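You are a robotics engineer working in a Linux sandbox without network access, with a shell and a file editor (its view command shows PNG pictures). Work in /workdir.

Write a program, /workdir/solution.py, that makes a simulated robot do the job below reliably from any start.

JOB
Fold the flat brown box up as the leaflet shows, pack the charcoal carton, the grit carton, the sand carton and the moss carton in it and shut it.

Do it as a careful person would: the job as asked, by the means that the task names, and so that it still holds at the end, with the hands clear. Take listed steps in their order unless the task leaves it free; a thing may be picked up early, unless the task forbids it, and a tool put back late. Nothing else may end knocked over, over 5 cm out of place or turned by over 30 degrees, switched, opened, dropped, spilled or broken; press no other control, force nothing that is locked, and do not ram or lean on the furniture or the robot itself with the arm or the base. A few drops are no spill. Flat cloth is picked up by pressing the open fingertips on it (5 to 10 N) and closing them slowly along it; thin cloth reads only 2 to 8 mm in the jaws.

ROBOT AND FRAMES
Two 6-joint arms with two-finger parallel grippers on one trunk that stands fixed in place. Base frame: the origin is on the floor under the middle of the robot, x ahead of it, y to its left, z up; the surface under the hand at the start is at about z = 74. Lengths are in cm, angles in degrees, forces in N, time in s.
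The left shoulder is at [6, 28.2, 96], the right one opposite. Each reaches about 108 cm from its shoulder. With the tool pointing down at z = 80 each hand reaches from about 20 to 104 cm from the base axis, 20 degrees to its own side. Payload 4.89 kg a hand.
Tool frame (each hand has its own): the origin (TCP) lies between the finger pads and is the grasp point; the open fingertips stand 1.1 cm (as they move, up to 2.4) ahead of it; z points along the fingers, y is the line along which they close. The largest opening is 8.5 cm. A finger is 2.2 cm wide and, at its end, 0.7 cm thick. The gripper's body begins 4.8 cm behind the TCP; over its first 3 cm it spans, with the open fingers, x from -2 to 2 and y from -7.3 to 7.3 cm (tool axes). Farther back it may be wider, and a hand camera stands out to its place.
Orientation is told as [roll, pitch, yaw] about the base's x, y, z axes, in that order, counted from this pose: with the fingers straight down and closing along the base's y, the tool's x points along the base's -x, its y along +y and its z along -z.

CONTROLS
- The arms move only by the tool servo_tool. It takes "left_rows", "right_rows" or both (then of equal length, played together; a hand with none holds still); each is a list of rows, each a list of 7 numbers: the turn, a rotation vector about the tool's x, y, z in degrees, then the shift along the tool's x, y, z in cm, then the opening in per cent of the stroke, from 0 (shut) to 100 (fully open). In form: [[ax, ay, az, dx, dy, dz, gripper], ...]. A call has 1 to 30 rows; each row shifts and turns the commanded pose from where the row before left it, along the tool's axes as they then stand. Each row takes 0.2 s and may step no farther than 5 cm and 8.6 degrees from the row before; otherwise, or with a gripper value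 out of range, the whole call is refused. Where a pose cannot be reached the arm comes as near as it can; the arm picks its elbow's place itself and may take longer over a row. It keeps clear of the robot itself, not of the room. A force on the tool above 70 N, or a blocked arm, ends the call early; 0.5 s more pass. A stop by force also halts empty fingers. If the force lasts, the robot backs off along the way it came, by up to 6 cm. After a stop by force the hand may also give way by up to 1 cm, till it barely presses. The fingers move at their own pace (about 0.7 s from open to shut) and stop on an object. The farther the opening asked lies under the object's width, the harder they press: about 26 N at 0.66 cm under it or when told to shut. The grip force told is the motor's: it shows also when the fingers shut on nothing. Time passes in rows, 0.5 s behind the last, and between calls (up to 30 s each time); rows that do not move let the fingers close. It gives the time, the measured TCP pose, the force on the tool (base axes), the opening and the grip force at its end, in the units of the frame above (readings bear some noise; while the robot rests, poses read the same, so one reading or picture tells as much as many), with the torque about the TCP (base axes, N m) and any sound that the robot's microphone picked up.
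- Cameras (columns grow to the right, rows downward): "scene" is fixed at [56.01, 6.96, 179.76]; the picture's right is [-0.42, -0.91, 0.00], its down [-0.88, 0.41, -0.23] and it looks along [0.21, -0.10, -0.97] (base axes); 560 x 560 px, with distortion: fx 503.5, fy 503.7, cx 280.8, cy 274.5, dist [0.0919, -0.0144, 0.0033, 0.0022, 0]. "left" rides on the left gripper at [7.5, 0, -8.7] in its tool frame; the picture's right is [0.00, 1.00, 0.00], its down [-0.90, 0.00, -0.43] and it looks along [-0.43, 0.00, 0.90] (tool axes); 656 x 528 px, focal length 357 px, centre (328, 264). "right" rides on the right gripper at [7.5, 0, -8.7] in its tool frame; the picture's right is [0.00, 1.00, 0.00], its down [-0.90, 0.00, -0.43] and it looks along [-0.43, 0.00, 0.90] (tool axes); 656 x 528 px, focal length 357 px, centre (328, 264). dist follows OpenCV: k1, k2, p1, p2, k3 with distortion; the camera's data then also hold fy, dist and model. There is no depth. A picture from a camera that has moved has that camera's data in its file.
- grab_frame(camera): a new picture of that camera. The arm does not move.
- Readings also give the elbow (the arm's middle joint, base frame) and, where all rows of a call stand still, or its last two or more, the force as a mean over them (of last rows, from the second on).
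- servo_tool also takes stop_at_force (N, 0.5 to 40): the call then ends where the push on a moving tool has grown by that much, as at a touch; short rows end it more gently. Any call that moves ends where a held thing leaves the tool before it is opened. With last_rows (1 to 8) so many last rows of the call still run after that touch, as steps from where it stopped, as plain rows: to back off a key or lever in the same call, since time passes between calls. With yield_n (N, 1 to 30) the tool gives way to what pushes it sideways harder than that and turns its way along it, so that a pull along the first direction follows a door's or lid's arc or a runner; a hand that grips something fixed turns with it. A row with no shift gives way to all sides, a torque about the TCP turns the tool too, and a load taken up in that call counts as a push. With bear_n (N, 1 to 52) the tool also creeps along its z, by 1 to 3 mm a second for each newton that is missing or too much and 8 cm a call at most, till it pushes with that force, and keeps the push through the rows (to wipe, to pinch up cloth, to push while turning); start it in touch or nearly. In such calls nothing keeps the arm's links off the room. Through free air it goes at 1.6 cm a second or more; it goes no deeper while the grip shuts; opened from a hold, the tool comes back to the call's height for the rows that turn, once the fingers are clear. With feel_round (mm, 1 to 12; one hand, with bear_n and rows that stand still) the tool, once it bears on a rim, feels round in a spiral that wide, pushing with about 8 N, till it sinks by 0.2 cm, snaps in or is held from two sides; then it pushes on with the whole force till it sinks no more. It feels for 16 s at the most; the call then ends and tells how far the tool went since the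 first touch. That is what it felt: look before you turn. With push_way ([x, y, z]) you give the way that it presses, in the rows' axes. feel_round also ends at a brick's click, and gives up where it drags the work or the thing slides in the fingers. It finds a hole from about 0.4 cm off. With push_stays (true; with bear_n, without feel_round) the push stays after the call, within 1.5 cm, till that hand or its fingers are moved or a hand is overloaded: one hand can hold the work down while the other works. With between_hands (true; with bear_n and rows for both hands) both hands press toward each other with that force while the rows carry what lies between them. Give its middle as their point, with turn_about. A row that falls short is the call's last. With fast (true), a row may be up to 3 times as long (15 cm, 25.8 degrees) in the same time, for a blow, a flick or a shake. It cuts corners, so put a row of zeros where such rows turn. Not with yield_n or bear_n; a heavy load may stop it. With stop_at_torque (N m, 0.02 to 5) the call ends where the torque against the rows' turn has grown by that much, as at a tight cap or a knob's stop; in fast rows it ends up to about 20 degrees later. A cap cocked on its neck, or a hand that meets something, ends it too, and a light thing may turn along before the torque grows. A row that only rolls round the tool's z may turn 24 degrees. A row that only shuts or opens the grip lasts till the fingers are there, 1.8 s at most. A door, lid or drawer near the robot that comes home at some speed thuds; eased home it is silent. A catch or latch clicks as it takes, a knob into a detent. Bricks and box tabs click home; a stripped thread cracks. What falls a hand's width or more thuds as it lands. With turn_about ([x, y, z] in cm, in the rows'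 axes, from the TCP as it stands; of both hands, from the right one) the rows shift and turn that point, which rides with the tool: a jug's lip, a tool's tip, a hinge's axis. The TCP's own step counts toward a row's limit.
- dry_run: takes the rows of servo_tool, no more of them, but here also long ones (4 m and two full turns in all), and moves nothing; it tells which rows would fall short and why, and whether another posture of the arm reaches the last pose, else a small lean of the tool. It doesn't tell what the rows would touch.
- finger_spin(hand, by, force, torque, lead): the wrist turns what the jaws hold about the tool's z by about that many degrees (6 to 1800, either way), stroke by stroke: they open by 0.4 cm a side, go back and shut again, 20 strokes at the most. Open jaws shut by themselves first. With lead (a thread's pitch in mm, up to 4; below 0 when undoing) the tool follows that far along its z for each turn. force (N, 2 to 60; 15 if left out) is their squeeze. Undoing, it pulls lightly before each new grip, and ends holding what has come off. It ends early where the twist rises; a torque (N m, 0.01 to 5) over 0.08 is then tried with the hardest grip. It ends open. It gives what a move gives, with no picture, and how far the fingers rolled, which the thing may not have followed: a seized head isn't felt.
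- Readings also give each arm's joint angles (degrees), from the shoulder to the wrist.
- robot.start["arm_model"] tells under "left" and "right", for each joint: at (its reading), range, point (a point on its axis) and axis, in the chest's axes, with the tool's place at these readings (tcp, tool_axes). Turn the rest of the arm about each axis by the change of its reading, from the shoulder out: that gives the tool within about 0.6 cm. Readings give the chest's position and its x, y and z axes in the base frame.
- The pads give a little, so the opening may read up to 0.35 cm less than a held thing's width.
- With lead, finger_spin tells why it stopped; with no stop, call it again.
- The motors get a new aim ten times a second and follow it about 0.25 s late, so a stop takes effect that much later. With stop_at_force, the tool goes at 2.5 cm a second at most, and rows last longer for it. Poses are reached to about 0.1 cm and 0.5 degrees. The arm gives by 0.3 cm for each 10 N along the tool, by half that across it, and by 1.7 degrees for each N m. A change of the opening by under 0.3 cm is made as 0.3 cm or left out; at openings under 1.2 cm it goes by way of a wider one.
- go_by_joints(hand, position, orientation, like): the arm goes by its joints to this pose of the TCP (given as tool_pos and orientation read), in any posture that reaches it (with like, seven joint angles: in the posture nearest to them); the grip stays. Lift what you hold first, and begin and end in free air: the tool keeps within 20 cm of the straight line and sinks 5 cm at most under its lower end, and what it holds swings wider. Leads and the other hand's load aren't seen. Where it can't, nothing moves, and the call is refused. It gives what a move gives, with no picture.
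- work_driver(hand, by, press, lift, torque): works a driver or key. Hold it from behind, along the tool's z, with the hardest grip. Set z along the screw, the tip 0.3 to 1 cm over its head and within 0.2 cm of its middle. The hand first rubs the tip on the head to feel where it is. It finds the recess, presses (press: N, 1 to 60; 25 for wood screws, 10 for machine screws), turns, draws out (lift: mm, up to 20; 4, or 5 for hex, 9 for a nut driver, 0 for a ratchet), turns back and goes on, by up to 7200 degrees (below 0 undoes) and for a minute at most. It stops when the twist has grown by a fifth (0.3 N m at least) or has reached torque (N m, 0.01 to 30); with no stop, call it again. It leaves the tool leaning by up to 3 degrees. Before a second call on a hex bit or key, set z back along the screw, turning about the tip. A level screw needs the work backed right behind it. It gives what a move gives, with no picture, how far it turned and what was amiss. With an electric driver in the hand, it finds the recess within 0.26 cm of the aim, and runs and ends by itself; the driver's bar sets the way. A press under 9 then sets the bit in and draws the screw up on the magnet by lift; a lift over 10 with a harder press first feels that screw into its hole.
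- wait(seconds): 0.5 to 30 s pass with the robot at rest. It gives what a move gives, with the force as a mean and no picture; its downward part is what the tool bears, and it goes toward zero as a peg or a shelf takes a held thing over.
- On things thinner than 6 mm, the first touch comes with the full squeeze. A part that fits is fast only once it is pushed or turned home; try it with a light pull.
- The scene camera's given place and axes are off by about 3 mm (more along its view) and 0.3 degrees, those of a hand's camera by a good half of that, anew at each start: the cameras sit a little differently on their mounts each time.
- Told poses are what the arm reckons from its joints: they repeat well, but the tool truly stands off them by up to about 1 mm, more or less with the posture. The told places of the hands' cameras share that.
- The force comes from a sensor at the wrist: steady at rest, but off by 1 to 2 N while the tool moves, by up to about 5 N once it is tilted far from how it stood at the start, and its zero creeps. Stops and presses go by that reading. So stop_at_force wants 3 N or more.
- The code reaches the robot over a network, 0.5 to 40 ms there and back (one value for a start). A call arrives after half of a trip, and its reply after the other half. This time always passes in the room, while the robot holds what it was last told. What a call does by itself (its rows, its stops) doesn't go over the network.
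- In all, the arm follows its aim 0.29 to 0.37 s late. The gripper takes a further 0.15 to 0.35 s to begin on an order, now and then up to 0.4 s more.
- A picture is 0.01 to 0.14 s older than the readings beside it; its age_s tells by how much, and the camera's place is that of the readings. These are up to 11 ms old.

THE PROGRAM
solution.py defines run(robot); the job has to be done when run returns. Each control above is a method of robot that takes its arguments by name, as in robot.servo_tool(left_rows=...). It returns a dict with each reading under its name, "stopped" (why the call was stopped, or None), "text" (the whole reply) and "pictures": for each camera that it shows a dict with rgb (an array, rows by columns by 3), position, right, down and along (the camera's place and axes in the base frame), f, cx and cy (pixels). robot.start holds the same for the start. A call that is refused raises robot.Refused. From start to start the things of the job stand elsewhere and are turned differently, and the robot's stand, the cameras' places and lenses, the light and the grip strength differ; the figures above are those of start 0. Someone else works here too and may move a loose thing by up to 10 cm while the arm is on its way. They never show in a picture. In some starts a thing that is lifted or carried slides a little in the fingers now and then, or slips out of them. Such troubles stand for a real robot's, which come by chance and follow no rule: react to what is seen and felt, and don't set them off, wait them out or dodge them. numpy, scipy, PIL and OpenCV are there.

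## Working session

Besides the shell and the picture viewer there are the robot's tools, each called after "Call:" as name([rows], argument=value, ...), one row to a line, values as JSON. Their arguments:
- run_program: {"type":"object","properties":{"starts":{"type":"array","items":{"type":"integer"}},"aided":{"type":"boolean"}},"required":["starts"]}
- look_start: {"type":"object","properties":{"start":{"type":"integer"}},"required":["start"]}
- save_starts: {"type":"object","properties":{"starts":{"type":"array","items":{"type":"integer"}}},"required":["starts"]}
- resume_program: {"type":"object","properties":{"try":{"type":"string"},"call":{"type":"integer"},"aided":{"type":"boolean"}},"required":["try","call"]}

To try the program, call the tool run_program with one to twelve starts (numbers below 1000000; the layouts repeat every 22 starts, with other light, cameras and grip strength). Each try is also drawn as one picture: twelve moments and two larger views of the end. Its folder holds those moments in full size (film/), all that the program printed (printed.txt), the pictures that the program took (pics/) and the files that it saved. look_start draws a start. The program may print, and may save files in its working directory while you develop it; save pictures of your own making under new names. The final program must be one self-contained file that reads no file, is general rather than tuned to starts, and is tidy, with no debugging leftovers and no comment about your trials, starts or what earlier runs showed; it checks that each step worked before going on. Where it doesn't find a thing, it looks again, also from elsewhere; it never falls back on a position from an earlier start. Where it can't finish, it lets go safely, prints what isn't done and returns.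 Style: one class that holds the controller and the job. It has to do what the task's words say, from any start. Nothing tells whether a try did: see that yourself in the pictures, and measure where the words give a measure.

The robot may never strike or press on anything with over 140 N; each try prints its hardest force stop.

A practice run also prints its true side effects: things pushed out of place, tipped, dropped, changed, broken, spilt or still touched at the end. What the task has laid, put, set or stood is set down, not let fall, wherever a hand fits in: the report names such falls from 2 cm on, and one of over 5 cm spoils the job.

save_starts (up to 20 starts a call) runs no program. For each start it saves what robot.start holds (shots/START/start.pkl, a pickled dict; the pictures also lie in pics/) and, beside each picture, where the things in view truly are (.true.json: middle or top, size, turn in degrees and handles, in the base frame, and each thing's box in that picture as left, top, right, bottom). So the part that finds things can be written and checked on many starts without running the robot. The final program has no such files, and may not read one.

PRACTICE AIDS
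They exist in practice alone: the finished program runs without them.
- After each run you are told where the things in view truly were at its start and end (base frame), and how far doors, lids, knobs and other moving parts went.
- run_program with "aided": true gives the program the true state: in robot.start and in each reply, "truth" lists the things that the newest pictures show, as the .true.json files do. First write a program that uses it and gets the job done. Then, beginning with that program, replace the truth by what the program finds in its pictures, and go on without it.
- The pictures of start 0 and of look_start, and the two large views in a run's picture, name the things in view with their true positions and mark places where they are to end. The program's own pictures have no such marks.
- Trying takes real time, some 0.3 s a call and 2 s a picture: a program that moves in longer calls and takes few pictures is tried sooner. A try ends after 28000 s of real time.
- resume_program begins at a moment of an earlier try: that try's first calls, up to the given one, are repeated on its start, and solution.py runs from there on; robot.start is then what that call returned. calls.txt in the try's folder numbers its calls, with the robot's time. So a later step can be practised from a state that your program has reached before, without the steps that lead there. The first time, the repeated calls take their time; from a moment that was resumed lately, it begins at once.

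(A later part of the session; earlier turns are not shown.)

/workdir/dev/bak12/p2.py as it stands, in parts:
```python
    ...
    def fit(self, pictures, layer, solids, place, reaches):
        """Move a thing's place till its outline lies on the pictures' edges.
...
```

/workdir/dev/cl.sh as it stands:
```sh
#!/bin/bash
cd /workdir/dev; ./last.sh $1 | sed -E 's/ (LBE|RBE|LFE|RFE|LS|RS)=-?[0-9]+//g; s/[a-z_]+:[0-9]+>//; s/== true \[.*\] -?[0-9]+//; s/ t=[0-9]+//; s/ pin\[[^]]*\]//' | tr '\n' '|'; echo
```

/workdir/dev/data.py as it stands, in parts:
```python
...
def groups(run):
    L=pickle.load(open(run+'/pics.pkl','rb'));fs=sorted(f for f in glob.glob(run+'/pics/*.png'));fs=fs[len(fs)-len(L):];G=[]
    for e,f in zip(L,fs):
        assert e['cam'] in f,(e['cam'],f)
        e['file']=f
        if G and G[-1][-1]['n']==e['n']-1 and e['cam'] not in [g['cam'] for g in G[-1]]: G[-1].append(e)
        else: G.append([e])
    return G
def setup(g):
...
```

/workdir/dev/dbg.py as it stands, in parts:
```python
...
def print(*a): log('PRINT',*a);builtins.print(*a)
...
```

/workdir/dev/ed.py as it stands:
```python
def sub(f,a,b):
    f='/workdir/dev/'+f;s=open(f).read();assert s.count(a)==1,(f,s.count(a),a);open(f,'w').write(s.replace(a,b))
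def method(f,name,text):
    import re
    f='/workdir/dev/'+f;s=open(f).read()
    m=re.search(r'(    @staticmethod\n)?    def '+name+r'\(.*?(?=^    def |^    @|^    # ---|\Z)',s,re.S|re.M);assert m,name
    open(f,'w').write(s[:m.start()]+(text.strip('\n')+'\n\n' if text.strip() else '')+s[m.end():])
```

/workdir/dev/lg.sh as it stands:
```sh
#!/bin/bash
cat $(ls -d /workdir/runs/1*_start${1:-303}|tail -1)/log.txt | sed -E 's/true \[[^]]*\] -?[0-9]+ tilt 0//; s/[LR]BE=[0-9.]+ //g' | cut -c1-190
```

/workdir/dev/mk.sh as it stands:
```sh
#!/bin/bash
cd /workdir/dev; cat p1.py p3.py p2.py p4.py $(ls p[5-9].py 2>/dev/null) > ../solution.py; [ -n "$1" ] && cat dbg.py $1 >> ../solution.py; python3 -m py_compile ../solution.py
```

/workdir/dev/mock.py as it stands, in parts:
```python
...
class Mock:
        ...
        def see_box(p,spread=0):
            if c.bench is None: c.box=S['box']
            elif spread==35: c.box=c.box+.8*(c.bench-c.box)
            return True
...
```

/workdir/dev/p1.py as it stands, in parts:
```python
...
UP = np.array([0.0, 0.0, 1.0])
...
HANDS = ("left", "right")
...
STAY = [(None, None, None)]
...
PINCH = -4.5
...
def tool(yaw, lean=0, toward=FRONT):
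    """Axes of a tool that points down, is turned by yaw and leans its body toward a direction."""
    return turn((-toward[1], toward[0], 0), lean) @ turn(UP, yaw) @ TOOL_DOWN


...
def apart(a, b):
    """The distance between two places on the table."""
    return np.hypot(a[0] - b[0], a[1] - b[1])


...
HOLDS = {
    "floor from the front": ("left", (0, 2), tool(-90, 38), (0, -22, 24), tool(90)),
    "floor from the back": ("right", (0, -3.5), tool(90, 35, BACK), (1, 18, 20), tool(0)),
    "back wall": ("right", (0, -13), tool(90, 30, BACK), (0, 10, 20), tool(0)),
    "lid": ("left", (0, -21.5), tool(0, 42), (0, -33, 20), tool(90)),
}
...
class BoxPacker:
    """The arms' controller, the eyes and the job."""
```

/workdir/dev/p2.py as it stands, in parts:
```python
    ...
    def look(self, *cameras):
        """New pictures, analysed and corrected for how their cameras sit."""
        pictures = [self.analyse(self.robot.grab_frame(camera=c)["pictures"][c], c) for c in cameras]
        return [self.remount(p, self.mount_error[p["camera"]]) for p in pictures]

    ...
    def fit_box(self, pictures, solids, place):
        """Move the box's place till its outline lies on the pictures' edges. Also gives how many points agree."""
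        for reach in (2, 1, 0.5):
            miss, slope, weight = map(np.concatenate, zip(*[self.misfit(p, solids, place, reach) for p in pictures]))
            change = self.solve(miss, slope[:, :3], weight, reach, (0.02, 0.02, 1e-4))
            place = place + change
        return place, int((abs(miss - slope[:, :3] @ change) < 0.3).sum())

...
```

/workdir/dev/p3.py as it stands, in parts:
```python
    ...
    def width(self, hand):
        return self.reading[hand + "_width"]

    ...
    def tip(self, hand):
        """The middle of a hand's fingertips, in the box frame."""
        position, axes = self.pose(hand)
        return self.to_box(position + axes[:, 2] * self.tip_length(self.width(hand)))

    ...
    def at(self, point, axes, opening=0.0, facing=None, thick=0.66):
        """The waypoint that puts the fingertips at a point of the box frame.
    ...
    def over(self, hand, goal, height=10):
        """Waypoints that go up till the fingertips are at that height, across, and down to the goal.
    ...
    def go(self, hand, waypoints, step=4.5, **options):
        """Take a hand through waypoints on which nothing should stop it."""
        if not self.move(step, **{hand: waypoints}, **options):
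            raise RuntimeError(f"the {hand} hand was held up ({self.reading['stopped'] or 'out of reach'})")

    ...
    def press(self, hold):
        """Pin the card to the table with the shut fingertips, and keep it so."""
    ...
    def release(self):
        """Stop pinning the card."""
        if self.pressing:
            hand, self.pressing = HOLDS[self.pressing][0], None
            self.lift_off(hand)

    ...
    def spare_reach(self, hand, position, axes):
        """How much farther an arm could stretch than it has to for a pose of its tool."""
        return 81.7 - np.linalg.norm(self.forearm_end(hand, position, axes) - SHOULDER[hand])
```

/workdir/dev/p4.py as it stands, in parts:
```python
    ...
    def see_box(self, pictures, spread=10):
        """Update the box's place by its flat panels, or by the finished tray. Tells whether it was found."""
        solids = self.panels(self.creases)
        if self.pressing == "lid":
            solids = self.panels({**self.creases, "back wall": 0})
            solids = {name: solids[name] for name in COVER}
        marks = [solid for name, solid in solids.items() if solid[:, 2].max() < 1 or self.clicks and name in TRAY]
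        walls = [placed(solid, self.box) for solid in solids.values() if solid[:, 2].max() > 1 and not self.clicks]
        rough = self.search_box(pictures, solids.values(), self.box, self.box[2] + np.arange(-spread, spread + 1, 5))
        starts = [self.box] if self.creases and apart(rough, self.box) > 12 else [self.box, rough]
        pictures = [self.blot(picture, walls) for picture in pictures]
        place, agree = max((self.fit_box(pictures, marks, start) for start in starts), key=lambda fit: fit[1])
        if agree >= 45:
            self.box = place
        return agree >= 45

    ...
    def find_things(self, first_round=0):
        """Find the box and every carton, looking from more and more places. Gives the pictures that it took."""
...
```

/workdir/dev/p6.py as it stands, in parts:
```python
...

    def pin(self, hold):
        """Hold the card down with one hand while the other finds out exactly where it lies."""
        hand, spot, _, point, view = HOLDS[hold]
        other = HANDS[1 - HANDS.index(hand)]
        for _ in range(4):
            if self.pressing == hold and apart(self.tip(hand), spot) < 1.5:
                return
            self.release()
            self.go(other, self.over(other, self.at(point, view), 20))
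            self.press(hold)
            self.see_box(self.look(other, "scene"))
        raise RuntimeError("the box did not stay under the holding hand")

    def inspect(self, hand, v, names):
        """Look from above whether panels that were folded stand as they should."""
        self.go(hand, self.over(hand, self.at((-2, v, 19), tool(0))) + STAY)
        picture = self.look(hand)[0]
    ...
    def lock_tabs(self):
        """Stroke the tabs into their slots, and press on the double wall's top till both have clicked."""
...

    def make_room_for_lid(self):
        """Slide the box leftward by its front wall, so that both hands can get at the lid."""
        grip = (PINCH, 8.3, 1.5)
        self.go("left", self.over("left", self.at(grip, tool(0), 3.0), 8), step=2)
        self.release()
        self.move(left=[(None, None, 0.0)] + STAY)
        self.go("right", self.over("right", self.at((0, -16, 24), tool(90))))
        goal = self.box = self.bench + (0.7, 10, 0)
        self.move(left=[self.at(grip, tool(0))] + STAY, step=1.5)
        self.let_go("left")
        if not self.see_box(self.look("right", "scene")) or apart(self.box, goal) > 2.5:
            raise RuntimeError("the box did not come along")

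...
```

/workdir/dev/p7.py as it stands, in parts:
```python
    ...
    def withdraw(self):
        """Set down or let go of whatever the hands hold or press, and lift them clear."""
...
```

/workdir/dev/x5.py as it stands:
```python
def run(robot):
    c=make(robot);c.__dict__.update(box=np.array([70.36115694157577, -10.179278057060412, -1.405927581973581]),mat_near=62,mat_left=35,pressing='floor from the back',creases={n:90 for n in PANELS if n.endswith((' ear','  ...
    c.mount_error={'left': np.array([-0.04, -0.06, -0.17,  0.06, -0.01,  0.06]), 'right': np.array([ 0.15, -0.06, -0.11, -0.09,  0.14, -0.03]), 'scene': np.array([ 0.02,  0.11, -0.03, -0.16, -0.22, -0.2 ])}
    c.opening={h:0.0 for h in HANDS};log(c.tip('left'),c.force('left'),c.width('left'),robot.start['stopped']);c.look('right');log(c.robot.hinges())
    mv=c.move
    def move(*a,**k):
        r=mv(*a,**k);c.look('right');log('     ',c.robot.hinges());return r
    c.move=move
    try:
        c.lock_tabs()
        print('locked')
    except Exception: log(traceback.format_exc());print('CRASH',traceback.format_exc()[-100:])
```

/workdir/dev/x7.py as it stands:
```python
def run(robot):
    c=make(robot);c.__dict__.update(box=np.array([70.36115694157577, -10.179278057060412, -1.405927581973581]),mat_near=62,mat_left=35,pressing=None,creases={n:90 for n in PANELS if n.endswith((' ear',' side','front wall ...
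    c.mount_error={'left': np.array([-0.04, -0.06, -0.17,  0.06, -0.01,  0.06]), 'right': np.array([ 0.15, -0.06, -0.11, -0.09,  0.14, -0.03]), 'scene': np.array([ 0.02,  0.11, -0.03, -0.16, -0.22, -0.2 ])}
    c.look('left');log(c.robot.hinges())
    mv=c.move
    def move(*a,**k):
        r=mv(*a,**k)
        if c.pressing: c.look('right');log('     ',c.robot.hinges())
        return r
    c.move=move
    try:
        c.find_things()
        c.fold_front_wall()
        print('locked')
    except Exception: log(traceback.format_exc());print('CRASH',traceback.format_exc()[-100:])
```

```bash
cd /workdir/dev; cat > ag.py <<'E'
from data import *
from multiprocessing import Pool
import re
def one(run):
    out=[]
    try: G=groups(run)
    except Exception as e: return []
    for g in G:
        w=re.sub(r':\d+','',g[-1]['where']).split('>')
        if w[-1] not in('pin','inspect','make_room_for_lid'): continue
        B,P,t,_=setup(g)
        if t is None: continue
        fits=[];f=B.fit_box
        def fb(*a): r=f(*a);fits.append(r);return r
        B.fit_box=fb;b0=B.box.copy();B.see_box(P)
        out.append((w[-1],str(B.pressing),run[-12:],round(apart(b0,t),1),[(round(apart(p,t),1),a) for p,a in fits]))
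    return out
runs=sorted(glob.glob('../runs/070_*'))+['../runs/116_start303','../runs/103_start303']
with Pool(4) as p: R=sum(p.map(one,runs),[])
import itertools
for k,gr in itertools.groupby(sorted(R),key=lambda r:r[:2]):
    print(k,' | '.join(f"{r[3]}: "+' '.join(f'{e}/{a}' for e,a in r[4]) for r in gr))
E
time python3 ag.py
```

```text
('inspect', 'floor from the back') 0.2: 1.0/29 1.8/26 | 0.2: 0.2/44 0.2/44 | 0.3: 0.3/33 0.4/33 | 0.1: 0.2/33 2.0/30 | 0.1: 0.1/32 2.0/28 | 0.1: 2.0/33 1.9/29 | 0.2: 0.1/42 0.2/42 | 0.2: 0.2/32 2.5/27 | 0.2: 0.1/43 0.1/43 | 0.1: 0.1/33 1.1/31 | 0.1: 0.1/39 0.1/39 | 0.1: 0.1/35 2.2/30 | 0.1: 0.2/35 0.1/34
('inspect', 'floor from the front') 0.1: 0.1/69 0.1/69 | 0.2: 0.1/66 0.1/66 | 0.1: 0.1/58 0.1/58 | 0.3: 0.1/55 0.1/55 | 0.1: 0.1/58 0.1/58 | 0.2: 0.1/55 0.1/55 | 0.1: 0.1/62 0.1/62 | 0.2: 0.0/61 0.0/61 | 0.2: 0.2/65 0.2/65 | 0.3: 0.2/62 0.2/62 | 0.0: 0.0/62 0.0/62 | 0.3: 0.0/60 0.0/60 | 0.1: 0.1/56 0.1/56 | 0.2: 0.1/53 0.1/53 | 0.1: 0.1/64 0.1/64 | 0.3: 0.1/61 0.1/61 | 0.2: 0.1/59 0.1/59 | 0.3: 0.2/56 0.2/56 | 0.1: 0.1/66 0.1/66 | 0.3: 0.1/62 0.1/62 | 0.1: 0.1/54 0.1/54 | 0.1: 0.1/55 0.1/55 | 0.0: 0.0/63 0.0/63 | 0.4: 0.0/60 0.0/60 | 0.1: 0.1/56 0.1/56 | 0.2: 0.1/53 0.1/53
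('inspect', 'lid') 0.7: 0.6/18 2.5/20 | 0.6: 0.4/51 0.4/51 | 0.4: 0.3/49 0.3/49 | 0.7: 0.6/20 0.6/20 | 0.9: 0.8/20 2.5/18 | 0.3: 0.2/53 0.2/53 | 0.5: 0.3/60 0.3/60 | 0.8: 0.5/21 0.5/21 | 0.8: 0.7/23 2.8/28 | 0.7: 0.6/13 2.9/21 | 0.8: 0.8/21 0.8/20 | 0.4: 0.2/59 0.2/59
('make_room_for_lid', 'None') 0.1: 0.1/243 0.1/243 | 0.1: 0.2/202 0.2/202 | 0.1: 0.1/206 0.1/206 | 0.1: 0.1/271 0.1/271 | 0.1: 0.1/197 0.1/197 | 0.2: 0.2/224 0.2/224 | 0.0: 0.0/204 0.0/204 | 0.1: 0.0/215 0.0/215 | 0.1: 0.1/281 0.1/281 | 0.0: 0.0/270 0.0/270 | 0.1: 0.1/139 0.1/139 | 0.2: 0.1/234 0.1/234
('pin', 'back wall') 0.1: 0.0/221 0.0/222 | 0.2: 0.2/239 0.2/252 | 0.0: 0.2/258 0.2/243 | 0.1: 0.1/157 0.1/153 | 0.1: 0.1/243 0.1/245 | 0.2: 0.1/250 0.1/250 | 0.0: 0.2/295 0.2/304 | 0.0: 0.1/233 0.1/240 | 0.1: 0.1/306 0.1/306 | 0.0: 0.1/299 0.1/290 | 0.1: 0.2/183 0.2/182 | 0.1: 0.2/311 0.2/311
('pin', 'floor from the back') 0.2: 0.1/96 0.1/98 | 0.1: 0.2/124 0.2/123 | 0.2: 0.2/119 0.2/120 | 0.1: 0.2/56 0.2/55 | 0.2: 0.1/117 0.1/117 | 0.1: 0.1/100 0.1/103 | 0.1: 0.2/126 0.2/123 | 0.1: 0.2/131 0.2/133 | 0.2: 0.1/153 0.1/156 | 0.1: 0.0/139 0.0/139 | 0.1: 0.1/88 0.1/93 | 0.1: 0.1/123 0.1/123 | 0.1: 0.2/106 0.2/106 | 0.0: 0.5/37 3.8/45 | 3.8: 3.5/0 3.5/0
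('pin', 'floor from the front') 0.2: 0.1/287 0.1/287 | 0.1: 0.0/234 0.0/234 | 0.1: 0.1/224 0.1/224 | 0.1: 0.1/276 0.1/275 | 0.1: 0.1/232 0.1/232 | 0.1: 0.2/246 0.2/246 | 0.1: 0.0/226 0.0/226 | 0.1: 0.1/198 0.1/198 | 0.1: 0.1/244 0.1/243 | 0.1: 0.1/249 0.1/249 | 0.0: 0.0/211 0.0/211 | 0.1: 0.1/232 0.1/232 | 0.1: 0.1/264 0.1/264
('pin', 'lid') 1.1: 0.7/158 0.7/158 | 0.4: 0.4/164 0.4/163 | 1.9: 0.4/170 0.4/170 | 0.4: 0.4/163 0.4/163 | 2.2: 0.4/170 0.4/170 | 1.1: 0.7/159 0.7/159 | 1.0: 0.9/150 0.9/150 | 0.1: 0.1/137 0.1/137 | 2.3: 0.1/144 0.1/144 | 0.4: 0.4/157 0.4/157 | 2.2: 0.4/164 0.4/164 | 1.2: 0.7/123 0.7/123 | 1.0: 0.9/124 0.9/124 | 1.2: 0.7/111 0.7/111 | 1.0: 0.8/121 0.8/121 | 0.3: 0.3/153 0.3/153 | 2.0: 0.4/159 0.4/160
real	0m14.748s
user	0m24.908s
sys	0m1.238s
```

```bash
cd /workdir/dev; python3 - <<'E'
from ed import *
sub('p4.py','''        place, agree = max((self.fit_box(pictures, marks, start) for start in starts), key=lambda fit: fit[1])
''','''        fits = [self.fit_box(pictures, marks, start) for start in starts]
        # It takes a clearly better fit to believe that the box has been moved.
        place, agree = max(((p, count - 15 * (apart(p, self.box) > 1.5)) for p, count in fits), key=lambda fit: fit[1])
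''')
method('p6.py','pin','''    def pin(self, hold):
        """Hold the card down with one hand while the other finds out exactly where it lies."""
        hand, spot, _, point, view = HOLDS[hold]
        other, surveyed = HANDS[1 - HANDS.index(hand)], False
        for _ in range(5):
            if self.pressing == hold and apart(self.tip(hand), spot) < 1.5:
                return
            self.release()
            self.go(other, self.over(other, self.at(point, view), 20))
            self.press(hold)
            if not self.see_box(self.look(other, "scene")) and not surveyed:
                self.withdraw()
                self.find_things()
                surveyed = True
        raise RuntimeError("the box did not stay under the holding hand")
''')
E
./mk.sh x7.py
```

```text
(no output)
```

Call:
resume_program(try="102_start303", call=128, aided=true)

```text
start 303: the program ran to its end; ended at 374 s after 60 calls; force stops 0; side effects: kit box is still touched; kit box inner is still touched; picture: runs/117_start303/film.png
truly, at the start (base frame, cm): flat brown box middle [80.2, -7.4, 74.2], turned 174.0 degrees; charcoal carton middle [66.6, 17.3, 75.0], turned 89.0 degrees; flat brown box inside top [80.2, -7.6, 74.3], turned 174.0 degrees; grit carton middle [83.5, 19.6, 75.0], turned -45.0 degrees; sand carton middle [81.2, 35.5, 75.0], turned -126.0 degrees; moss carton middle [99.5, 21.7, 75.0], turned -151.0 degrees; finial middle [68.2, 43.4, 75.4], turned -90.0 degrees; finial middle [68.2, 48.0, 75.4], turned -90.0 degrees; finial middle [72.8, 43.4, 75.4], turned -90.0 degrees; finial middle [72.8, 48.0, 75.4], turned -90.0 degrees; corner post middle [81.8, 46.5, 81.9], turned -90.0 degrees; flat brown box right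 back ear middle [67.8, -17.5, 74.2], turned to -0.0 degrees (shut 90.0, open 0.0); flat brown box right side middle [68.9, -6.3, 74.2], turned to -0.0 degrees (shut 90.0, open 0.0); corner post middle [86.4, 46.5, 81.9], turned -90.0 degrees; flat brown box right lid wing middle [67.8, -28.8, 74.1], turned to -0.0 degrees (shut 90.0, open 0.0); flat brown box right front ear middle [70.1, 4.9, 74.2], turned to 0.0 degrees (shut 90.0, open 0.0)
truly, at the end (base frame, cm): flat brown box middle [70.6, -10.3, 74.1], turned 178.0 degrees; charcoal carton middle [66.6, 17.3, 75.0], turned 89.0 degrees; flat brown box inside top [70.6, -10.4, 74.3], turned 178.0 degrees; grit carton middle [83.5, 19.6, 75.0], turned -45.0 degrees; sand carton middle [81.2, 35.5, 75.0], turned -126.0 degrees; moss carton middle [99.5, 21.7, 75.0], turned -151.0 degrees; flat brown box inner wall middle [70.8, -2.0, 79.8], turned to 72.3 degrees (shut 90.0, open 0.0); flat brown box wall top middle [70.9, 0.6, 79.3], turned to 39.6 degrees (shut 90.0, open 0.0); flat brown box right front ear middle [65.2, -1.7, 76.7], turned to 88.7 degrees (shut 90.0, open 0.0); flat brown box right back ear middle [64.7, -18.4, 76.7], turned to 89.5 degrees (shut 90.0, open 0.0); flat brown box left back ear middle [76.0, -18.7, 76.7], turned to 90.3 degrees (shut 90.0, open 0.0); flat brown box back wall middle [70.2, -21.6, 74.2], turned to 0.5 degrees (shut 90.0, open 0.0); flat brown box front wall middle [70.9, -0.4, 76.5], turned to 63.9 degrees (shut 90.0, open 0.0); flat brown box right side middle [62.0, -10.0, 76.8], turned to 91.1 degrees (shut 90.0, open 0.0); flat brown box left side middle [79.2, -10.5, 76.8], turned to 91.0 degrees (shut 90.0, open 0.0); flat brown box left front ear middle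 [76.5, -2.1, 76.8], turned to 89.3 degrees (shut 90.0, open 0.0)
truly, parts that move: flat brown box right back ear turns from 90 (shut) to 0 (open) degrees: -0 at the start, -0 to 89.5 on the way, 89.5 at the end; flat brown box right side turns from 90 (shut) to 0 (open) degrees: -0 at the start, -0 to 91.1 on the way, 91.1 at the end; flat brown box right lid wing turns from 90 (shut) to 0 (open) degrees: -0 at the start, -0 to 0.4 on the way, 0.4 at the end; flat brown box right front ear turns from 90 (shut) to 0 (open) degrees: 0 at the start, 0 to 90 on the way, 88.7 at the end; flat brown box inner wall turns from 90 (shut) to 0 (open) degrees: 70.7 at the start, 70.6 to 118.8 on the way, 72.3 at the end; flat brown box wall top turns from 90 (shut) to 0 (open) degrees: 38.5 at the start, 14.5 to 65.3 on the way, 39.6 at the end; flat brown box left front ear turns from 90 (shut) to 0 (open) degrees: 89.5 at the start, 89.2 to 90 on the way, 89.3 at the end; flat brown box left back ear turns from 90 (shut) to 0 (open) degrees: 90.4 at the start, 90.3 to 90.4 on the way, 90.3 at the end
CRASH elf.reading['stopped'] or 'out of reach'})")
RuntimeError: the left hand was held up (out of reach)
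```

```bash
cd /workdir/dev; ./lg.sh | sed -E 's/[a-z_]+:[0-9]+>//g; s/[LR]FE=[0-9.]+ //g' | grep -v CARTONS
```

```text
 FW=49.8 IW=70.7 LS=90.7 RS=90.9 WT=38.5
2 t=304 survey:602 l [ 3.2  20.1  38.91] F[-0.5 -0.1 -0.3] w8.48 r [  4.26 -25.96  38.83] F[-0.3  1.2 -0.2] w8.51 
  BOX True [ 70.33 -10.3   -1.66]  FW=49.8 IW=70.7 LS=90.7 RS=90.9 WT=38.5
6 t=308 pin:950 l [ 0.99 17.98 19.98] F[-0.3  0.6 -0.1] w0.0 
7 t=312 press:249 r [-0.06 -3.38  2.58] F[-0.9  0.8  0.4] w0.0 
8 t=313 press:250 r [ 0.02 -3.35  1.19] F[-1.1  1.   0.3] w0.0 
9 t=315 bear:243 r [ 0.02 -3.32  0.9 ] F[-10.5   1.   34.9] w0.0 
  BOX False [ 70.33 -10.3   -1.66]  FW=49.7 IW=70.7 LS=90.7 RS=90.9 WT=38.5
12 t=318 lift_off:260 r [ 0.05 -3.26  7.21] F[-1.1  1.1 -0.6] w0.0 
13 t=319 withdraw:1204 l [ 1.01 17.98 20.01] F[-0.5  0.4 -0.3] w1.2 
14 t=320 withdraw:1205 l [ 0.99 18.   23.98] F[-0.6  0.2 -0.7] w1.2 
15 t=321 withdraw:1204 r [ 0.05 -3.27  7.23] F[-1.1  1.  -0.2] w1.2 
16 t=323 withdraw:1205 r [ 0.02 -3.31 24.44] F[-1.1  0.9 -0.3] w1.2 
17 t=326 1115>survey:602 l [ 3.18 20.13 38.95] F[-0.5  0.5 -0.6] w8.51 r [  4.27 -25.94  38.93] F[-0.4  1.  -0.1] w8.51 
  BOX True [ 70.38 -10.27  -1.68]  FW=49.7 IW=70.6 LS=90.7 RS=90.9 WT=38.5
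21 t=331 pin:950 l [ 1.02 17.98 19.95] F[-0.2  0.2  0. ] w0.0 
22 t=335 press:249 r [-0.02 -3.59  2.59] F[-1.3  1.1  0.4] w0.0 
23 t=336 press:250 r [ 0.03 -3.56  1.25] F[-1.1  0.8  0.5] w0.0 
24 t=338 bear:243 r [ 0.02 -3.58  0.92] F[-10.    1.2  33.1] w0.0 
  BOX True [71.69 -9.83 -1.8 ]  FW=49.7 IW=70.6 LS=90.7 RS=90.9 WT=38.5
27 t=341 roll_front_wall:1081 l [-4.53 14.17  4.47] F[-0.   0.1  0.7] w5.35 pin[-10   1  36] 
       FW=49.7 IW=70.6 LS=90.7 RS=90.9 WT=38.5
29 t=346 roll_front_wall:1086 l [-4.56  6.33  4.11] F[-0.4  2.7  0.6] w5.4 pin[-9  2 35] 
       FW=79.1 IW=73.0 LS=90.7 RS=90.9 WT=39.7
31 t=348 roll_front_wall:1089 l [-4.53  6.13  3.62] F[0.2 1.1 1.2] w5.32 pin[-9  1 35] 
       FW=81.2 IW=75.8 LS=90.7 RS=90.8 WT=42.5
33 t=350 roll_front_wall:1089 l [-4.5   6.32  3.17] F[0.3 2.2 2.4] w5.04 pin[-9  2 35] 
       FW=79.1 IW=86.7 LS=90.7 RS=90.8 WT=39.3
35 t=351 roll_front_wall:1089 l [-4.49  6.33  2.92] F[0.9 2.  6.7] w4.73 pin[-9  1 35] 
       FW=81.3 IW=102.5 LS=90.7 RS=90.9 WT=26.4
37 t=352 roll_front_wall:1089 l [-4.5   6.35  2.65] F[ 0.1 -4.7  8.7] w4.4 pin[-9  2 35] 
       FW=83.9 IW=117.2 LS=90.8 RS=90.9 WT=14.5
39 t=354 roll_front_wall:1089 l [-4.56  6.92  1.59] F[-0.3 -2.   0.2] w3.11 pin[-9  2 35] stopped in row 2 (left hand): the held thing left the tool; the commanded pose 
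       FW=87.8 IW=108.1 LS=91.0 RS=91.1 WT=44.1
41 t=356 roll_front_wall:1089 l [-4.5   7.41  1.25] F[ 0.2 -1.   0.3] w2.63 pin[-9  2 35] 
       FW=88.8 IW=107.9 LS=91.0 RS=91.1 WT=54.7
43 t=357 roll_front_wall:1093 l [-4.54  7.88  1.65] F[-1.1 -1.7 -1.2] w1.68 pin[-8  2 35] 
       FW=90.0 IW=115.3 LS=91.0 RS=91.1 WT=59.1
45 t=358 roll_front_wall:1093 l [-4.52  8.08  1.86] F[-0.1 -3.6 -3. ] w1.37 pin[-8  2 35] 
       FW=90.5 IW=118.8 LS=91.0 RS=91.1 WT=60.7
47 t=360 roll_front_wall:1093 l [-4.49  7.9   1.86] F[  3.1 -12.1  -0.3] w0.92 pin[-9  3 36] 
       FW=90.4 IW=118.7 LS=91.0 RS=91.1 WT=60.8
49 t=362 lock_tabs:1104 l [-4.48  7.91  1.86] F[-2.2  0.3  8.2] w0.92 pin[-7  4 34] 
       FW=90.4 IW=118.5 LS=91.0 RS=91.1 WT=61.1
51 t=364 lock_tabs:1104 l [-4.45  7.91  1.81] F[ 2.5 -0.  -0.1] w0.92 pin[-8  3 35] 
       FW=90.4 IW=117.2 LS=91.0 RS=91.1 WT=62.5
53 t=367 lock_tabs:1104 l [-4.37  7.88  1.33] F[-2.1  2.2 17.4] w0.92 pin[-6  3 34] 
       FW=90.2 IW=114.9 LS=91.0 RS=91.1 WT=65.0
55 t=370 lock_tabs:1104 l [-4.34  7.91  1.32] F[-1.  -1.4  0.9] w1.4 pin[-7  3 35] 
       FW=89.9 IW=111.5 LS=91.0 RS=91.1 WT=65.3
57 t=372 lock_tabs:1104 l [-4.5   7.79  0.29] F[ 2.3 -0.3 12.2] w2.63 pin[-6  3 34] 
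       FW=89.3 IW=106.2 LS=91.0 RS=91.1 WT=63.7
59 t=374 lock_tabs:1105 l [-4.69  7.88  6.07] F[-0.   0.9  0. ] w2.55 pin[-7  3 35] 
       FW=63.9 IW=72.3 LS=91.0 RS=91.1 WT=39.6
Traceback (most recent call last):
  File "solution.py", line 1303, in run
    c.fold_front_wall()
    ~~~~~~~~~~~~~~~~~^^
  File "solution.py", line 1116, in fold_front_wall
    self.lock_tabs()
    ~~~~~~~~~~~~~~^^
  File "solution.py", line 1105, in lock_tabs
    self.go("left", [self.at((PINCH, v, 7), tool(0), 2.6)], step=2)
    ~~~~~~~^^^^^^^^^^^^^^^^^^^^^^^^^^^^^^^^^^^^^^^^^^^^^^^^^^^^^^^^
  File "solution.py", line 234, in go
    raise RuntimeError(f"the {hand} hand was held up ({self.reading['stopped'] or 'out of reach'})")
RuntimeError: the left hand was held up (out of reach)

PRINT CRASH elf.reading['stopped'] or 'out of reach'})")
RuntimeError: the left hand was held up (out of reach)
```

```bash
cd /workdir/dev; mkdir -p bak17; cp p?.py bak17/; python3 - <<'E'
from ed import *
method('p6.py','lock_tabs','''    def lock_tabs(self):
        """Press on the double wall's top, so that its tabs drop into their slots as the left hand's pinch eases."""
        (_, v, z), axes = self.tip("left"), tool(90, 22, (1, 0))
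        above, *pushes = (self.at((4, v, height), axes, facing=UP) for height in (7, 4.3, 3.6))
        self.move(left=[self.at((PINCH, v, z), tool(0))] * 2)
        self.release()
        self.go("right", self.over("right", above, 9))
        for push in pushes:
            self.go("right", [push] * 2, step=0.5)
            for opening in (self.width("left") - 0.08, 3.0):
                self.move(left=[(None, None, opening)] * 3)
            self.go("right", [above], step=1)
            if self.clicks >= 2:
                return
            self.move(left=[(None, None, 0.0)] * 3)
        raise RuntimeError("the tabs did not click home")
''')
E
./mk.sh x5.py; grep -n "" ../runs/117_start303/calls.txt | sed -n 173,178p
```

```text
173:173 358.4 s servo_tool
174:174 358.4 s grab_frame
175:175 359.7 s servo_tool
176:176 359.7 s grab_frame
177:177 361.7 s servo_tool
178:178 361.7 s grab_frame
```

Call:
resume_program(try="102_start303", call=81, aided=true)

```text
start 303: the program ran to its end; ended at 203 s after 15 calls; force stops 0; side effects: none; picture: runs/118_start303/film.png
truly, at the start (base frame, cm): flat brown box middle [80.2, -7.4, 74.2], turned 174.0 degrees; charcoal carton middle [66.6, 17.3, 75.0], turned 89.0 degrees; flat brown box inside top [80.2, -7.6, 74.3], turned 174.0 degrees; grit carton middle [83.5, 19.6, 75.0], turned -45.0 degrees; sand carton middle [81.2, 35.5, 75.0], turned -126.0 degrees; moss carton middle [99.5, 21.7, 75.0], turned -151.0 degrees; finial middle [68.2, 43.4, 75.4], turned -90.0 degrees; finial middle [68.2, 48.0, 75.4], turned -90.0 degrees; finial middle [72.8, 43.4, 75.4], turned -90.0 degrees; finial middle [72.8, 48.0, 75.4], turned -90.0 degrees; corner post middle [81.8, 46.5, 81.9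], turned -90.0 degrees; flat brown box right back ear middle [67.8, -17.5, 74.2], turned to -0.0 degrees (shut 90.0, open 0.0); flat brown box right side middle [68.9, -6.3, 74.2], turned to -0.0 degrees (shut 90.0, open 0.0); corner post middle [86.4, 46.5, 81.9], turned -90.0 degrees; flat brown box right lid wing middle [67.8, -28.8, 74.1], turned to -0.0 degrees (shut 90.0, open 0.0); flat brown box right front ear middle [70.1, 4.9, 74.2], turned to 0.0 degrees (shut 90.0, open 0.0)
truly, at the end (base frame, cm): flat brown box middle [70.5, -10.2, 74.2], turned 179.0 degrees; charcoal carton middle [66.6, 17.3, 75.0], turned 89.0 degrees; flat brown box inside top [70.5, -10.4, 74.3], turned 179.0 degrees; grit carton middle [83.5, 19.6, 75.0], turned -45.0 degrees; sand carton middle [81.2, 35.5, 75.0], turned -126.0 degrees; moss carton middle [99.5, 21.7, 75.0], turned -151.0 degrees; flat brown box right front ear middle [65.0, -1.7, 76.8], turned to 89.6 degrees (shut 90.0, open 0.0); flat brown box inner wall middle [70.7, -2.3, 76.9], turned to 91.1 degrees (shut 90.0, open 0.0); flat brown box front wall middle [70.7, -1.5, 76.8], turned to 89.5 degrees (shut 90.0, open 0.0); flat brown box wall top middle [70.7, -1.9, 79.5], turned to 88.1 degrees (shut 90.0, open 0.0); flat brown box left front ear middle [76.5, -2.0, 76.8], turned to 89.6 degrees (shut 90.0, open 0.0); flat brown box right side middle [61.8, -10.0, 76.8], turned to 89.4 degrees (shut 90.0, open 0.0); flat brown box left side middle [79.2, -10.4, 76.8], turned to 89.4 degrees (shut 90.0, open 0.0); flat brown box left back ear middle [76.0, -18.7, 76.8], turned to 90.5 degrees (shut 90.0, open 0.0); flat brown box back wall middle [70.2, -21.6, 74.2], turned to -0.1 degrees (shut 90.0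, open 0.0); flat brown box lid middle [70.0, -32.3, 74.1], turned to 0.1 degrees (shut 90.0, open 0.0)
truly, parts that move: flat brown box right back ear turns from 90 (shut) to 0 (open) degrees: -0 at the start, -0 to 89.6 on the way, 89.6 at the end; flat brown box right side turns from 90 (shut) to 0 (open) degrees: -0 at the start, -0 to 89.4 on the way, 89.4 at the end; flat brown box right lid wing turns from 90 (shut) to 0 (open) degrees: -0 at the start, -0 to 0.4 on the way, 0.4 at the end; flat brown box right front ear turns from 90 (shut) to 0 (open) degrees: 0 at the start, 0 to 89.6 on the way, 89.6 at the end; flat brown box inner wall turns from 90 (shut) to 0 (open) degrees: 110.6 at the start, 91.1 to 110.6 on the way, 91.1 at the end; flat brown box front wall turns from 90 (shut) to 0 (open) degrees: 90 at the start, 89.5 to 90 on the way, 89.5 at the end; flat brown box wall top turns from 90 (shut) to 0 (open) degrees: 69.4 at the start, 69.4 to 88.1 on the way, 88.1 at the end; flat brown box left back ear turns from 90 (shut) to 0 (open) degrees: 90.5 at the start, 90.5 to 90.5 on the way, 90.5 at the end
locked
```

```bash
cd /workdir/dev; ./lg.sh | sed -E 's/[a-z_]+:[0-9]+>//g; s/[LR]FE=[0-9.]+ //g' | grep -v CARTONS
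```

```text
[-4.53  8.23  1.64] [-1.14 -2.63 -8.  ] 0.95 None
 FW=90.0 IW=110.6 LS=89.4 RS=89.4 WT=69.4
2 t=190 lock_tabs:1103 l [-4.53  8.24  1.64] F[-0.2 -3.1 -7.3] w0.95 pin[-5  1 35] 
       FW=90.0 IW=110.6 LS=89.4 RS=89.4 WT=69.4
4 t=192 lift_off:260 r [-0.02 -3.3   7.3 ] F[-1.2  0.6 -0.5] w0.0 
       FW=90.0 IW=110.4 LS=89.4 RS=89.4 WT=69.7
6 t=194 lock_tabs:1105 r [3.98 8.21 7.2 ] F[0.7 0.5 0.7] w0.0 
       FW=90.0 IW=110.3 LS=89.4 RS=89.4 WT=69.7
8 t=197 lock_tabs:1107 r [4.02 8.2  5.75] F[-3.9 -1.3 25.8] w0.0 
       FW=89.7 IW=102.4 LS=89.4 RS=89.4 WT=78.0
10 t=200 lock_tabs:1109 l [-4.54  8.32  1.62] F[-0.6  0.2 -0.2] w1.85  heard: click, click
       FW=89.5 IW=91.2 LS=89.4 RS=89.4 WT=88.0
12 t=201 lock_tabs:1109 l [-4.44  8.26  1.7 ] F[-0.6  0.1  0. ] w3.05 
       FW=89.5 IW=91.1 LS=89.4 RS=89.4 WT=88.1
14 t=203 lock_tabs:1110 r [4.04 8.22 7.18] F[ 1.   0.4 -0.1] w0.0 
       FW=89.5 IW=91.1 LS=89.4 RS=89.4 WT=88.1
PRINT locked
```

```bash
cd /workdir/dev; python3 - <<'E'
from ed import *
method('p6.py','lock_tabs','''    def lock_tabs(self):
        """Press on the double wall's top, so that its tabs drop into their slots as the left hand's pinch eases."""
        v, axes = self.tip("left")[1], tool(90, 22, (1, 0))
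        self.release()
        for depth in (4.3, 3.6):
            above, push = (self.at((4, v, z), axes, facing=UP) for z in (7.5, depth))
            self.move(left=[(None, None, 0.0)] * 3)
            self.go("right", self.over("right", above, 9))
            self.go("right", [push] * 2, step=0.5)
            self.move(left=[(None, None, 3.0)] * 3)
            self.go("right", [above], step=1)
            if self.clicks >= 2:
                return
        raise RuntimeError("the tabs did not click home")
''')
sub('p6.py','''        self.go("left", self.over("left", self.at(grip, tool(0), 3.0), 8), step=2)
        self.release()
        self.move(left=[(None, None, 0.0)] + STAY)
        self.go("right", self.over("right", self.at((0, -16, 24), tool(90))))
''','''        self.go("right", self.over("right", self.at((0, -16, 24), tool(90))))
        self.go("left", self.over("left", self.at(grip, tool(0), 3.0), 8), step=2)
        self.move(left=[(None, None, 0.0)] + STAY)
''')
sub('x5.py',"        c.lock_tabs()\n","        c.lock_tabs();c.make_room_for_lid()\n")
E
./mk.sh x5.py
```

```text
(no output)
```

Call:
resume_program(try="117_start303", call=175, aided=true)

```text
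start 303: the program ran to its end; ended at 378 s after 19 calls; force stops 0; side effects: kit box front is still touched; kit box roll is still touched; kit box inner is still touched; picture: runs/119_start303/film.png
truly, at the start (base frame, cm): flat brown box middle [80.2, -7.4, 74.2], turned 174.0 degrees; charcoal carton middle [66.6, 17.3, 75.0], turned 89.0 degrees; flat brown box inside top [80.2, -7.6, 74.3], turned 174.0 degrees; grit carton middle [83.5, 19.6, 75.0], turned -45.0 degrees; sand carton middle [81.2, 35.5, 75.0], turned -126.0 degrees; moss carton middle [99.5, 21.7, 75.0], turned -151.0 degrees; finial middle [68.2, 43.4, 75.4], turned -90.0 degrees; finial middle [68.2, 48.0, 75.4], turned -90.0 degrees; finial middle [72.8, 43.4, 75.4], turned -90.0 degrees; finial middle [72.8, 48.0, 75.4], turned -90.0 degrees; corner post middle [81.8, 46.5, 81.9], turned -90.0 degrees; flat brown box right back ear middle [67.8, -17.5, 74.2], turned to -0.0 degrees (shut 90.0, open 0.0); flat brown box right side middle [68.9, -6.3, 74.2], turned to -0.0 degrees (shut 90.0, open 0.0); corner post middle [86.4, 46.5, 81.9], turned -90.0 degrees; flat brown box right lid wing middle [67.8, -28.8, 74.1], turned to -0.0 degrees (shut 90.0, open 0.0); flat brown box right front ear middle [70.1, 4.9, 74.2], turned to 0.0 degrees (shut 90.0, open 0.0)
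truly, at the end (base frame, cm): flat brown box middle [70.4, -9.9, 74.2], turned 178.0 degrees; charcoal carton middle [66.6, 17.3, 75.0], turned 89.0 degrees; flat brown box inside top [70.4, -10.0, 74.3], turned 178.0 degrees; grit carton middle [83.5, 19.6, 75.0], turned -45.0 degrees; sand carton middle [81.2, 35.5, 75.0], turned -126.0 degrees; moss carton middle [99.5, 21.7, 75.0], turned -151.0 degrees; flat brown box inner wall middle [70.6, -1.9, 77.1], turned to 116.0 degrees (shut 90.0, open 0.0); flat brown box front wall middle [70.7, -1.2, 76.8], turned to 90.3 degrees (shut 90.0, open 0.0); flat brown box wall top middle [70.7, -1.6, 79.6], turned to 63.8 degrees (shut 90.0, open 0.0); flat brown box left front ear middle [76.3, -1.7, 76.7], turned to 89.8 degrees (shut 90.0, open 0.0); flat brown box right side middle [61.8, -9.6, 76.8], turned to 91.1 degrees (shut 90.0, open 0.0); flat brown box left side middle [79.0, -10.1, 76.8], turned to 91.0 degrees (shut 90.0, open 0.0); flat brown box right back ear middle [64.5, -18.1, 76.8], turned to 89.1 degrees (shut 90.0, open 0.0); flat brown box left back ear middle [75.8, -18.4, 76.8], turned to 90.0 degrees (shut 90.0, open 0.0); flat brown box back wall middle [70.1, -21.2, 74.2], turned to -0.1 degrees (shut 90.0, open 0.0); flat brown box lid middle [69.8, -32.0, 74.2], turned to 0.1 degrees (shut 90.0, open 0.0)
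truly, parts that move: flat brown box right back ear turns from 90 (shut) to 0 (open) degrees: -0 at the start, -0 to 89.5 on the way, 89.1 at the end; flat brown box right side turns from 90 (shut) to 0 (open) degrees: -0 at the start, -0 to 91.1 on the way, 91.1 at the end; flat brown box right lid wing turns from 90 (shut) to 0 (open) degrees: -0 at the start, -0 to 0.4 on the way, 0.4 at the end; flat brown box right front ear turns from 90 (shut) to 0 (open) degrees: 0 at the start, 0 to 90 on the way, 89.8 at the end; flat brown box inner wall turns from 90 (shut) to 0 (open) degrees: 70.7 at the start, 70.6 to 118.8 on the way, 116 at the end; flat brown box wall top turns from 90 (shut) to 0 (open) degrees: 38.5 at the start, 14.5 to 63.8 on the way, 63.8 at the end; flat brown box left front ear turns from 90 (shut) to 0 (open) degrees: 89.5 at the start, 89.2 to 90 on the way, 89.8 at the end; flat brown box left back ear turns from 90 (shut) to 0 (open) degrees: 90.4 at the start, 90 to 90.4 on the way, 90 at the end
CRASH lf.reading['stopped'] or 'out of reach'})")
RuntimeError: the right hand was held up (out of reach)
```

```bash
cd /workdir/dev; ./lg.sh | sed -E 's/[a-z_]+:[0-9]+>//g; s/[LR]FE=[0-9.]+ //g' | grep -v CARTONS
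```

```text
[-3.1   8.29  1.84] [  3.   -12.13  -0.3 ] 0.92 None
 FW=90.4 IW=118.7 LS=91.0 RS=91.1 WT=60.8
2 t=362 lift_off:260 r [ 0.05 -3.59  7.23] F[-1.3  1.1 -0.1] w0.0 
       FW=90.4 IW=118.5 LS=91.0 RS=91.1 WT=61.1
4 t=364 lock_tabs:1105 l [-3.11  8.69  1.88] F[-0.7  0.1  0.3] w0.92 
       FW=90.4 IW=118.5 LS=91.0 RS=91.1 WT=61.1
6 t=366 lock_tabs:1106 r [4.24 7.82 8.36] F[ -1.5 -20.5  12.8] w0.0 
      true [71.0, -9.4, 74.7] 0 tilt 4 BW=-2.4 FW=90.4 IW=118.3 LS=91.0 RS=91.1 WT=61.3
8 t=369 lock_tabs:1107 r [4.26 7.82 5.88] F[  0.1 -20.6  13.5] w0.0  right hand out of reach, approached as far as the arm can: row 7 (row 7: the arm would meet the other arm; short by 0.5 c
      true [71.0, -9.3, 74.7] 0 tilt 3 BW=-2.4 FW=90.4 IW=118.3 LS=91.0 RS=91.1 WT=61.3
10 t=370 lock_tabs:1108 l [-3.07  9.21  1.59] F[ 2.3 20.2 -6.3] w3.05 
       FW=87.4 IW=96.3 LS=91.0 RS=91.1 WT=56.1
12 t=372 lock_tabs:1109 r [4.19 7.77 7.9 ] F[ -0.6 -19.6 -11.7] w0.0 
      true [71.2, -8.4, 74.7] 0 tilt 3 BW=1.3 FW=87.1 IW=95.5 LS=91.0 RS=91.1 WT=54.9
14 t=374 lock_tabs:1105 l [-2.71  9.03  2.48] F[ 0.5 20.5 10.4] w0.92 
      true [71.3, -9.5, 75.5] 0 tilt 4 BW=-2.2 FW=90.3 IW=116.1 LS=91.0 RS=91.1 WT=63.6
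16 t=376 lock_tabs:1106 r [4.08 8.37 8.44] F[0.5 0.6 0.7] w0.0 
      true [70.6, -9.9, 74.3] -2 tilt 1 FW=90.3 IW=116.1 LS=91.0 RS=91.1 WT=63.7
18 t=378 lock_tabs:1107 r [4.15 8.31 5.93] F[ 7.1  1.2 13.8] w0.0  right hand out of reach, approached as far as the arm can: row 8 (row 8: the arm would meet the other arm; short by 0.5 cm 
       FW=90.3 IW=116.0 LS=91.0 RS=91.1 WT=63.8
Traceback (most recent call last):
  File "solution.py", line 1300, in run
    c.lock_tabs();c.make_room_for_lid()
    ~~~~~~~~~~~^^
  File "solution.py", line 1107, in lock_tabs
    self.go("right", [push] * 2, step=0.5)
    ~~~~~~~^^^^^^^^^^^^^^^^^^^^^^^^^^^^^^^
  File "solution.py", line 234, in go
    raise RuntimeError(f"the {hand} hand was held up ({self.reading['stopped'] or 'out of reach'})")
RuntimeError: the right hand was held up (out of reach)

PRINT CRASH lf.reading['stopped'] or 'out of reach'})")
RuntimeError: the right hand was held up (out of reach)
```

```bash
cd /workdir/dev; cat allmock.sh; cat mock.py | head -50; python3 - <<'E'
from data import *
B=BoxPacker.__new__(BoxPacker)
for box in [(66,-20),(69,-10),(72,-5),(74,-15),(75,-3),(77,-10)]:
    B.box=np.array([*box,0.])
    print(box,[round(B.spare_reach('right',*B.at((u,8.2,z),tool(yaw,l,t),facing=UP)[:2]),1) for u,yaw,l,t in [(4,90,22,(1,0)),(6,90,22,(1,0)),(6.5,90,15,(1,0)),(6,90,30,(1,0)),(6,90,30,(.7,-.7))] for z in (9,)])
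E
```

```text
for n in $(seq 0 21); do echo $n; done | xargs -P2 -I{} sh -c 'python3 mock.py {} > /tmp/mock_{}.txt 2>&1'; for n in $(seq 0 21); do grep -v -E "The box is|99, 99| calls " /tmp/mock_$n.txt | cut -c1-170 | tail -4 | sed "s/^/$n: /"; done
import sys,os,json,importlib.util
from kin import *
from common import load,truth
class Mock:
    class Refused(Exception): pass
    def __init__(s,n):
        s.start=load(n);s.T=truth(n);s.start['truth']=list(s.T.values());s.F=min(t['centre'][1] for c in ['scene','left','right'] for t in json.load(open(f'/workdir/shots/{n}/pics/000_{c}.true.json'))['things'] if t['name']=='finial');s.n=0;s.t=0;s.st={};s.mock=True
        if len(sys.argv)>3: s.T['flat brown box'].update(centre=[float(sys.argv[2]),float(sys.argv[3]),74.15],yaw=180)
        for h in('left','right'):
            s.st[h]=dict(p=np.array(s.start[h+'_tool_pos']),R=Rot.from_euler('xyz',s.start[h+'_orientation'],degrees=True).as_matrix()@R0,g=100,q=np.array(s.start[h+'_joint angles'])[IDX])
    def reply(s):
        r=dict(s.start,pictures={},time_s=round(s.t,1),text='')
        for h,d in s.st.items():
            r[h+'_tool_pos']=list(d['p']);r[h+'_orientation']=list(Rot.from_matrix(d['R']@R0).as_euler('xyz',degrees=True));r[h+'_width']=d['g']*.085
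            q=list(d['q']);q.insert(2,0);r[h+'_joint angles']=q
        f=sys._getframe();seen=[]
        while f:
            n,L=f.f_code.co_name,f.f_locals
            if n=='raise_front_wall' and 'zero' in L: r['left_force']=[0,5,0]
            if n=='raise_back_wall': r['left_force']=[0,0,10]
            if n=='press': r[L['hand']+'_force']=[0,0,35]
            if n=='lift_edge' and 'zero' in L: r[L['hand']+'_force']=list(L['out']*20)
            if n=='roll_front_wall' and 'pull' in L: r['left_width']=.9
            if n=='pick' and 'position' in L: r[L['hand']+'_width']=L['span']
            if n=='carry': r[L['hand']+'_width']=L['span']
            seen.append(n);f=f.f_back
        return r
    def servo_tool(s,left_rows=None,right_rows=None,**kw):
        s.n+=1;rows={h:r for h,r in(('left',left_rows),('right',right_rows)) if r};n=len(next(iter(rows.values())));assert 1<=n<=30 and all(len(r)==n for r in rows.values())
        worst=99;err=0;el=180;low=999;w5=1;wall=99;tab=99
        for i in range(n):
            for h in rows:
                r=np.array(rows[h][i]);d=s.st[h];assert np.linalg.norm(r[:3])<=8.6 and np.linalg.norm(r[3:6])<=5 and 0<=r[6]<=100,r
                d['p']=d['p']+d['R']@r[3:6];d['R']=d['R']@Rot.from_rotvec(r[:3],degrees=True).as_matrix();d['g']=r[6]
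                d['q'],e=ik(h,d['p'],d['R'],d['q']);err=max(err,e);el=min(el,d['q'][2]);w5=min(w5,abs(np.sin(np.radians(d['q'][4]))))
            S={h:spheres(h,d['q'],d['g']) for h,d in s.st.items()}
            worst=min(worst,gap(S['left'],S['right']))
            wall=min(wall,(S['right'][:,1]-S['right'][:,3]).min()-s.F+111)
            for a in S.values():
                a=a[(a[:,3]>1.5)&(a[:,0]+a[:,3]>59)]
                if len(a): tab=min(tab,(a[:,2]-a[:,3]).min()-74)
            low=min(low,gap(S['left'],np.array([(x+5*(int(sys.argv[1]) in(4,7,16)),s.F+3.1,z,1) for x in(81.8,86.4,91,95.6) for z in range(75,90,2)])))
        if low<1:
            PO=np.array([(x+5*(int(sys.argv[1]) in(4,7,16)),s.F+3.1,z,1) for x in(81.8,86.4,91,95.6) for z in range(75,90,2)]);g=[gap(a[None],PO) for a in S['left']];i=int(np.argmin(g));d=s.st['left']
            print('   PART',i,len(g),round(g[i],1),S['left'][i].round(1),'tool',(d['R'].T@(S['left'][i][:3]-d['p'])).round(1),'posts y',s.F+3.1)
        s.t+=.2*n+.5
        if worst<1.2 or err>.1 or el<16 or low<2.5 or w5<.3 or wall<3 or tab<.5:
            import traceback
            st=[f'{f.name}:{f.lineno}' for f in traceback.extract_stack()[3:-3] if f.name!='wrapped']
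            print(f'call {s.n} {list(rows)} gap {worst:.1f} err {err:.1f} elbow {el:.0f} post {low:.1f} w5 {w5:.2f} wall {wall:.0f} tab {tab:.1f}',' '.join(st),[d['q'].round().tolist() for d in s.st.values()] if err>.1 else [d['p'].round().tolist() for d in s.st.values()] if worst<1.5 else '')
(66, -20) [np.float64(10.5), np.float64(8.7), np.float64(11.5), np.float64(5.1), np.float64(12.7)]
(69, -10) [np.float64(3.7), np.float64(2.0), np.float64(4.6), np.float64(-1.5), np.float64(6.9)]
(72, -5) [np.float64(-1.2), np.float64(-3.0), np.float64(-0.4), np.float64(-6.4), np.float64(2.3)]
(74, -15) [np.float64(1.3), np.float64(-0.5), np.float64(2.3), np.float64(-4.1), np.float64(3.7)]
(75, -3) [np.float64(-4.8), np.float64(-6.5), np.float64(-3.9), np.float64(-10.0), np.float64(-1.2)]
(77, -10) [np.float64(-3.4), np.float64(-5.2), np.float64(-2.5), np.float64(-8.8), np.float64(-0.6)]
```

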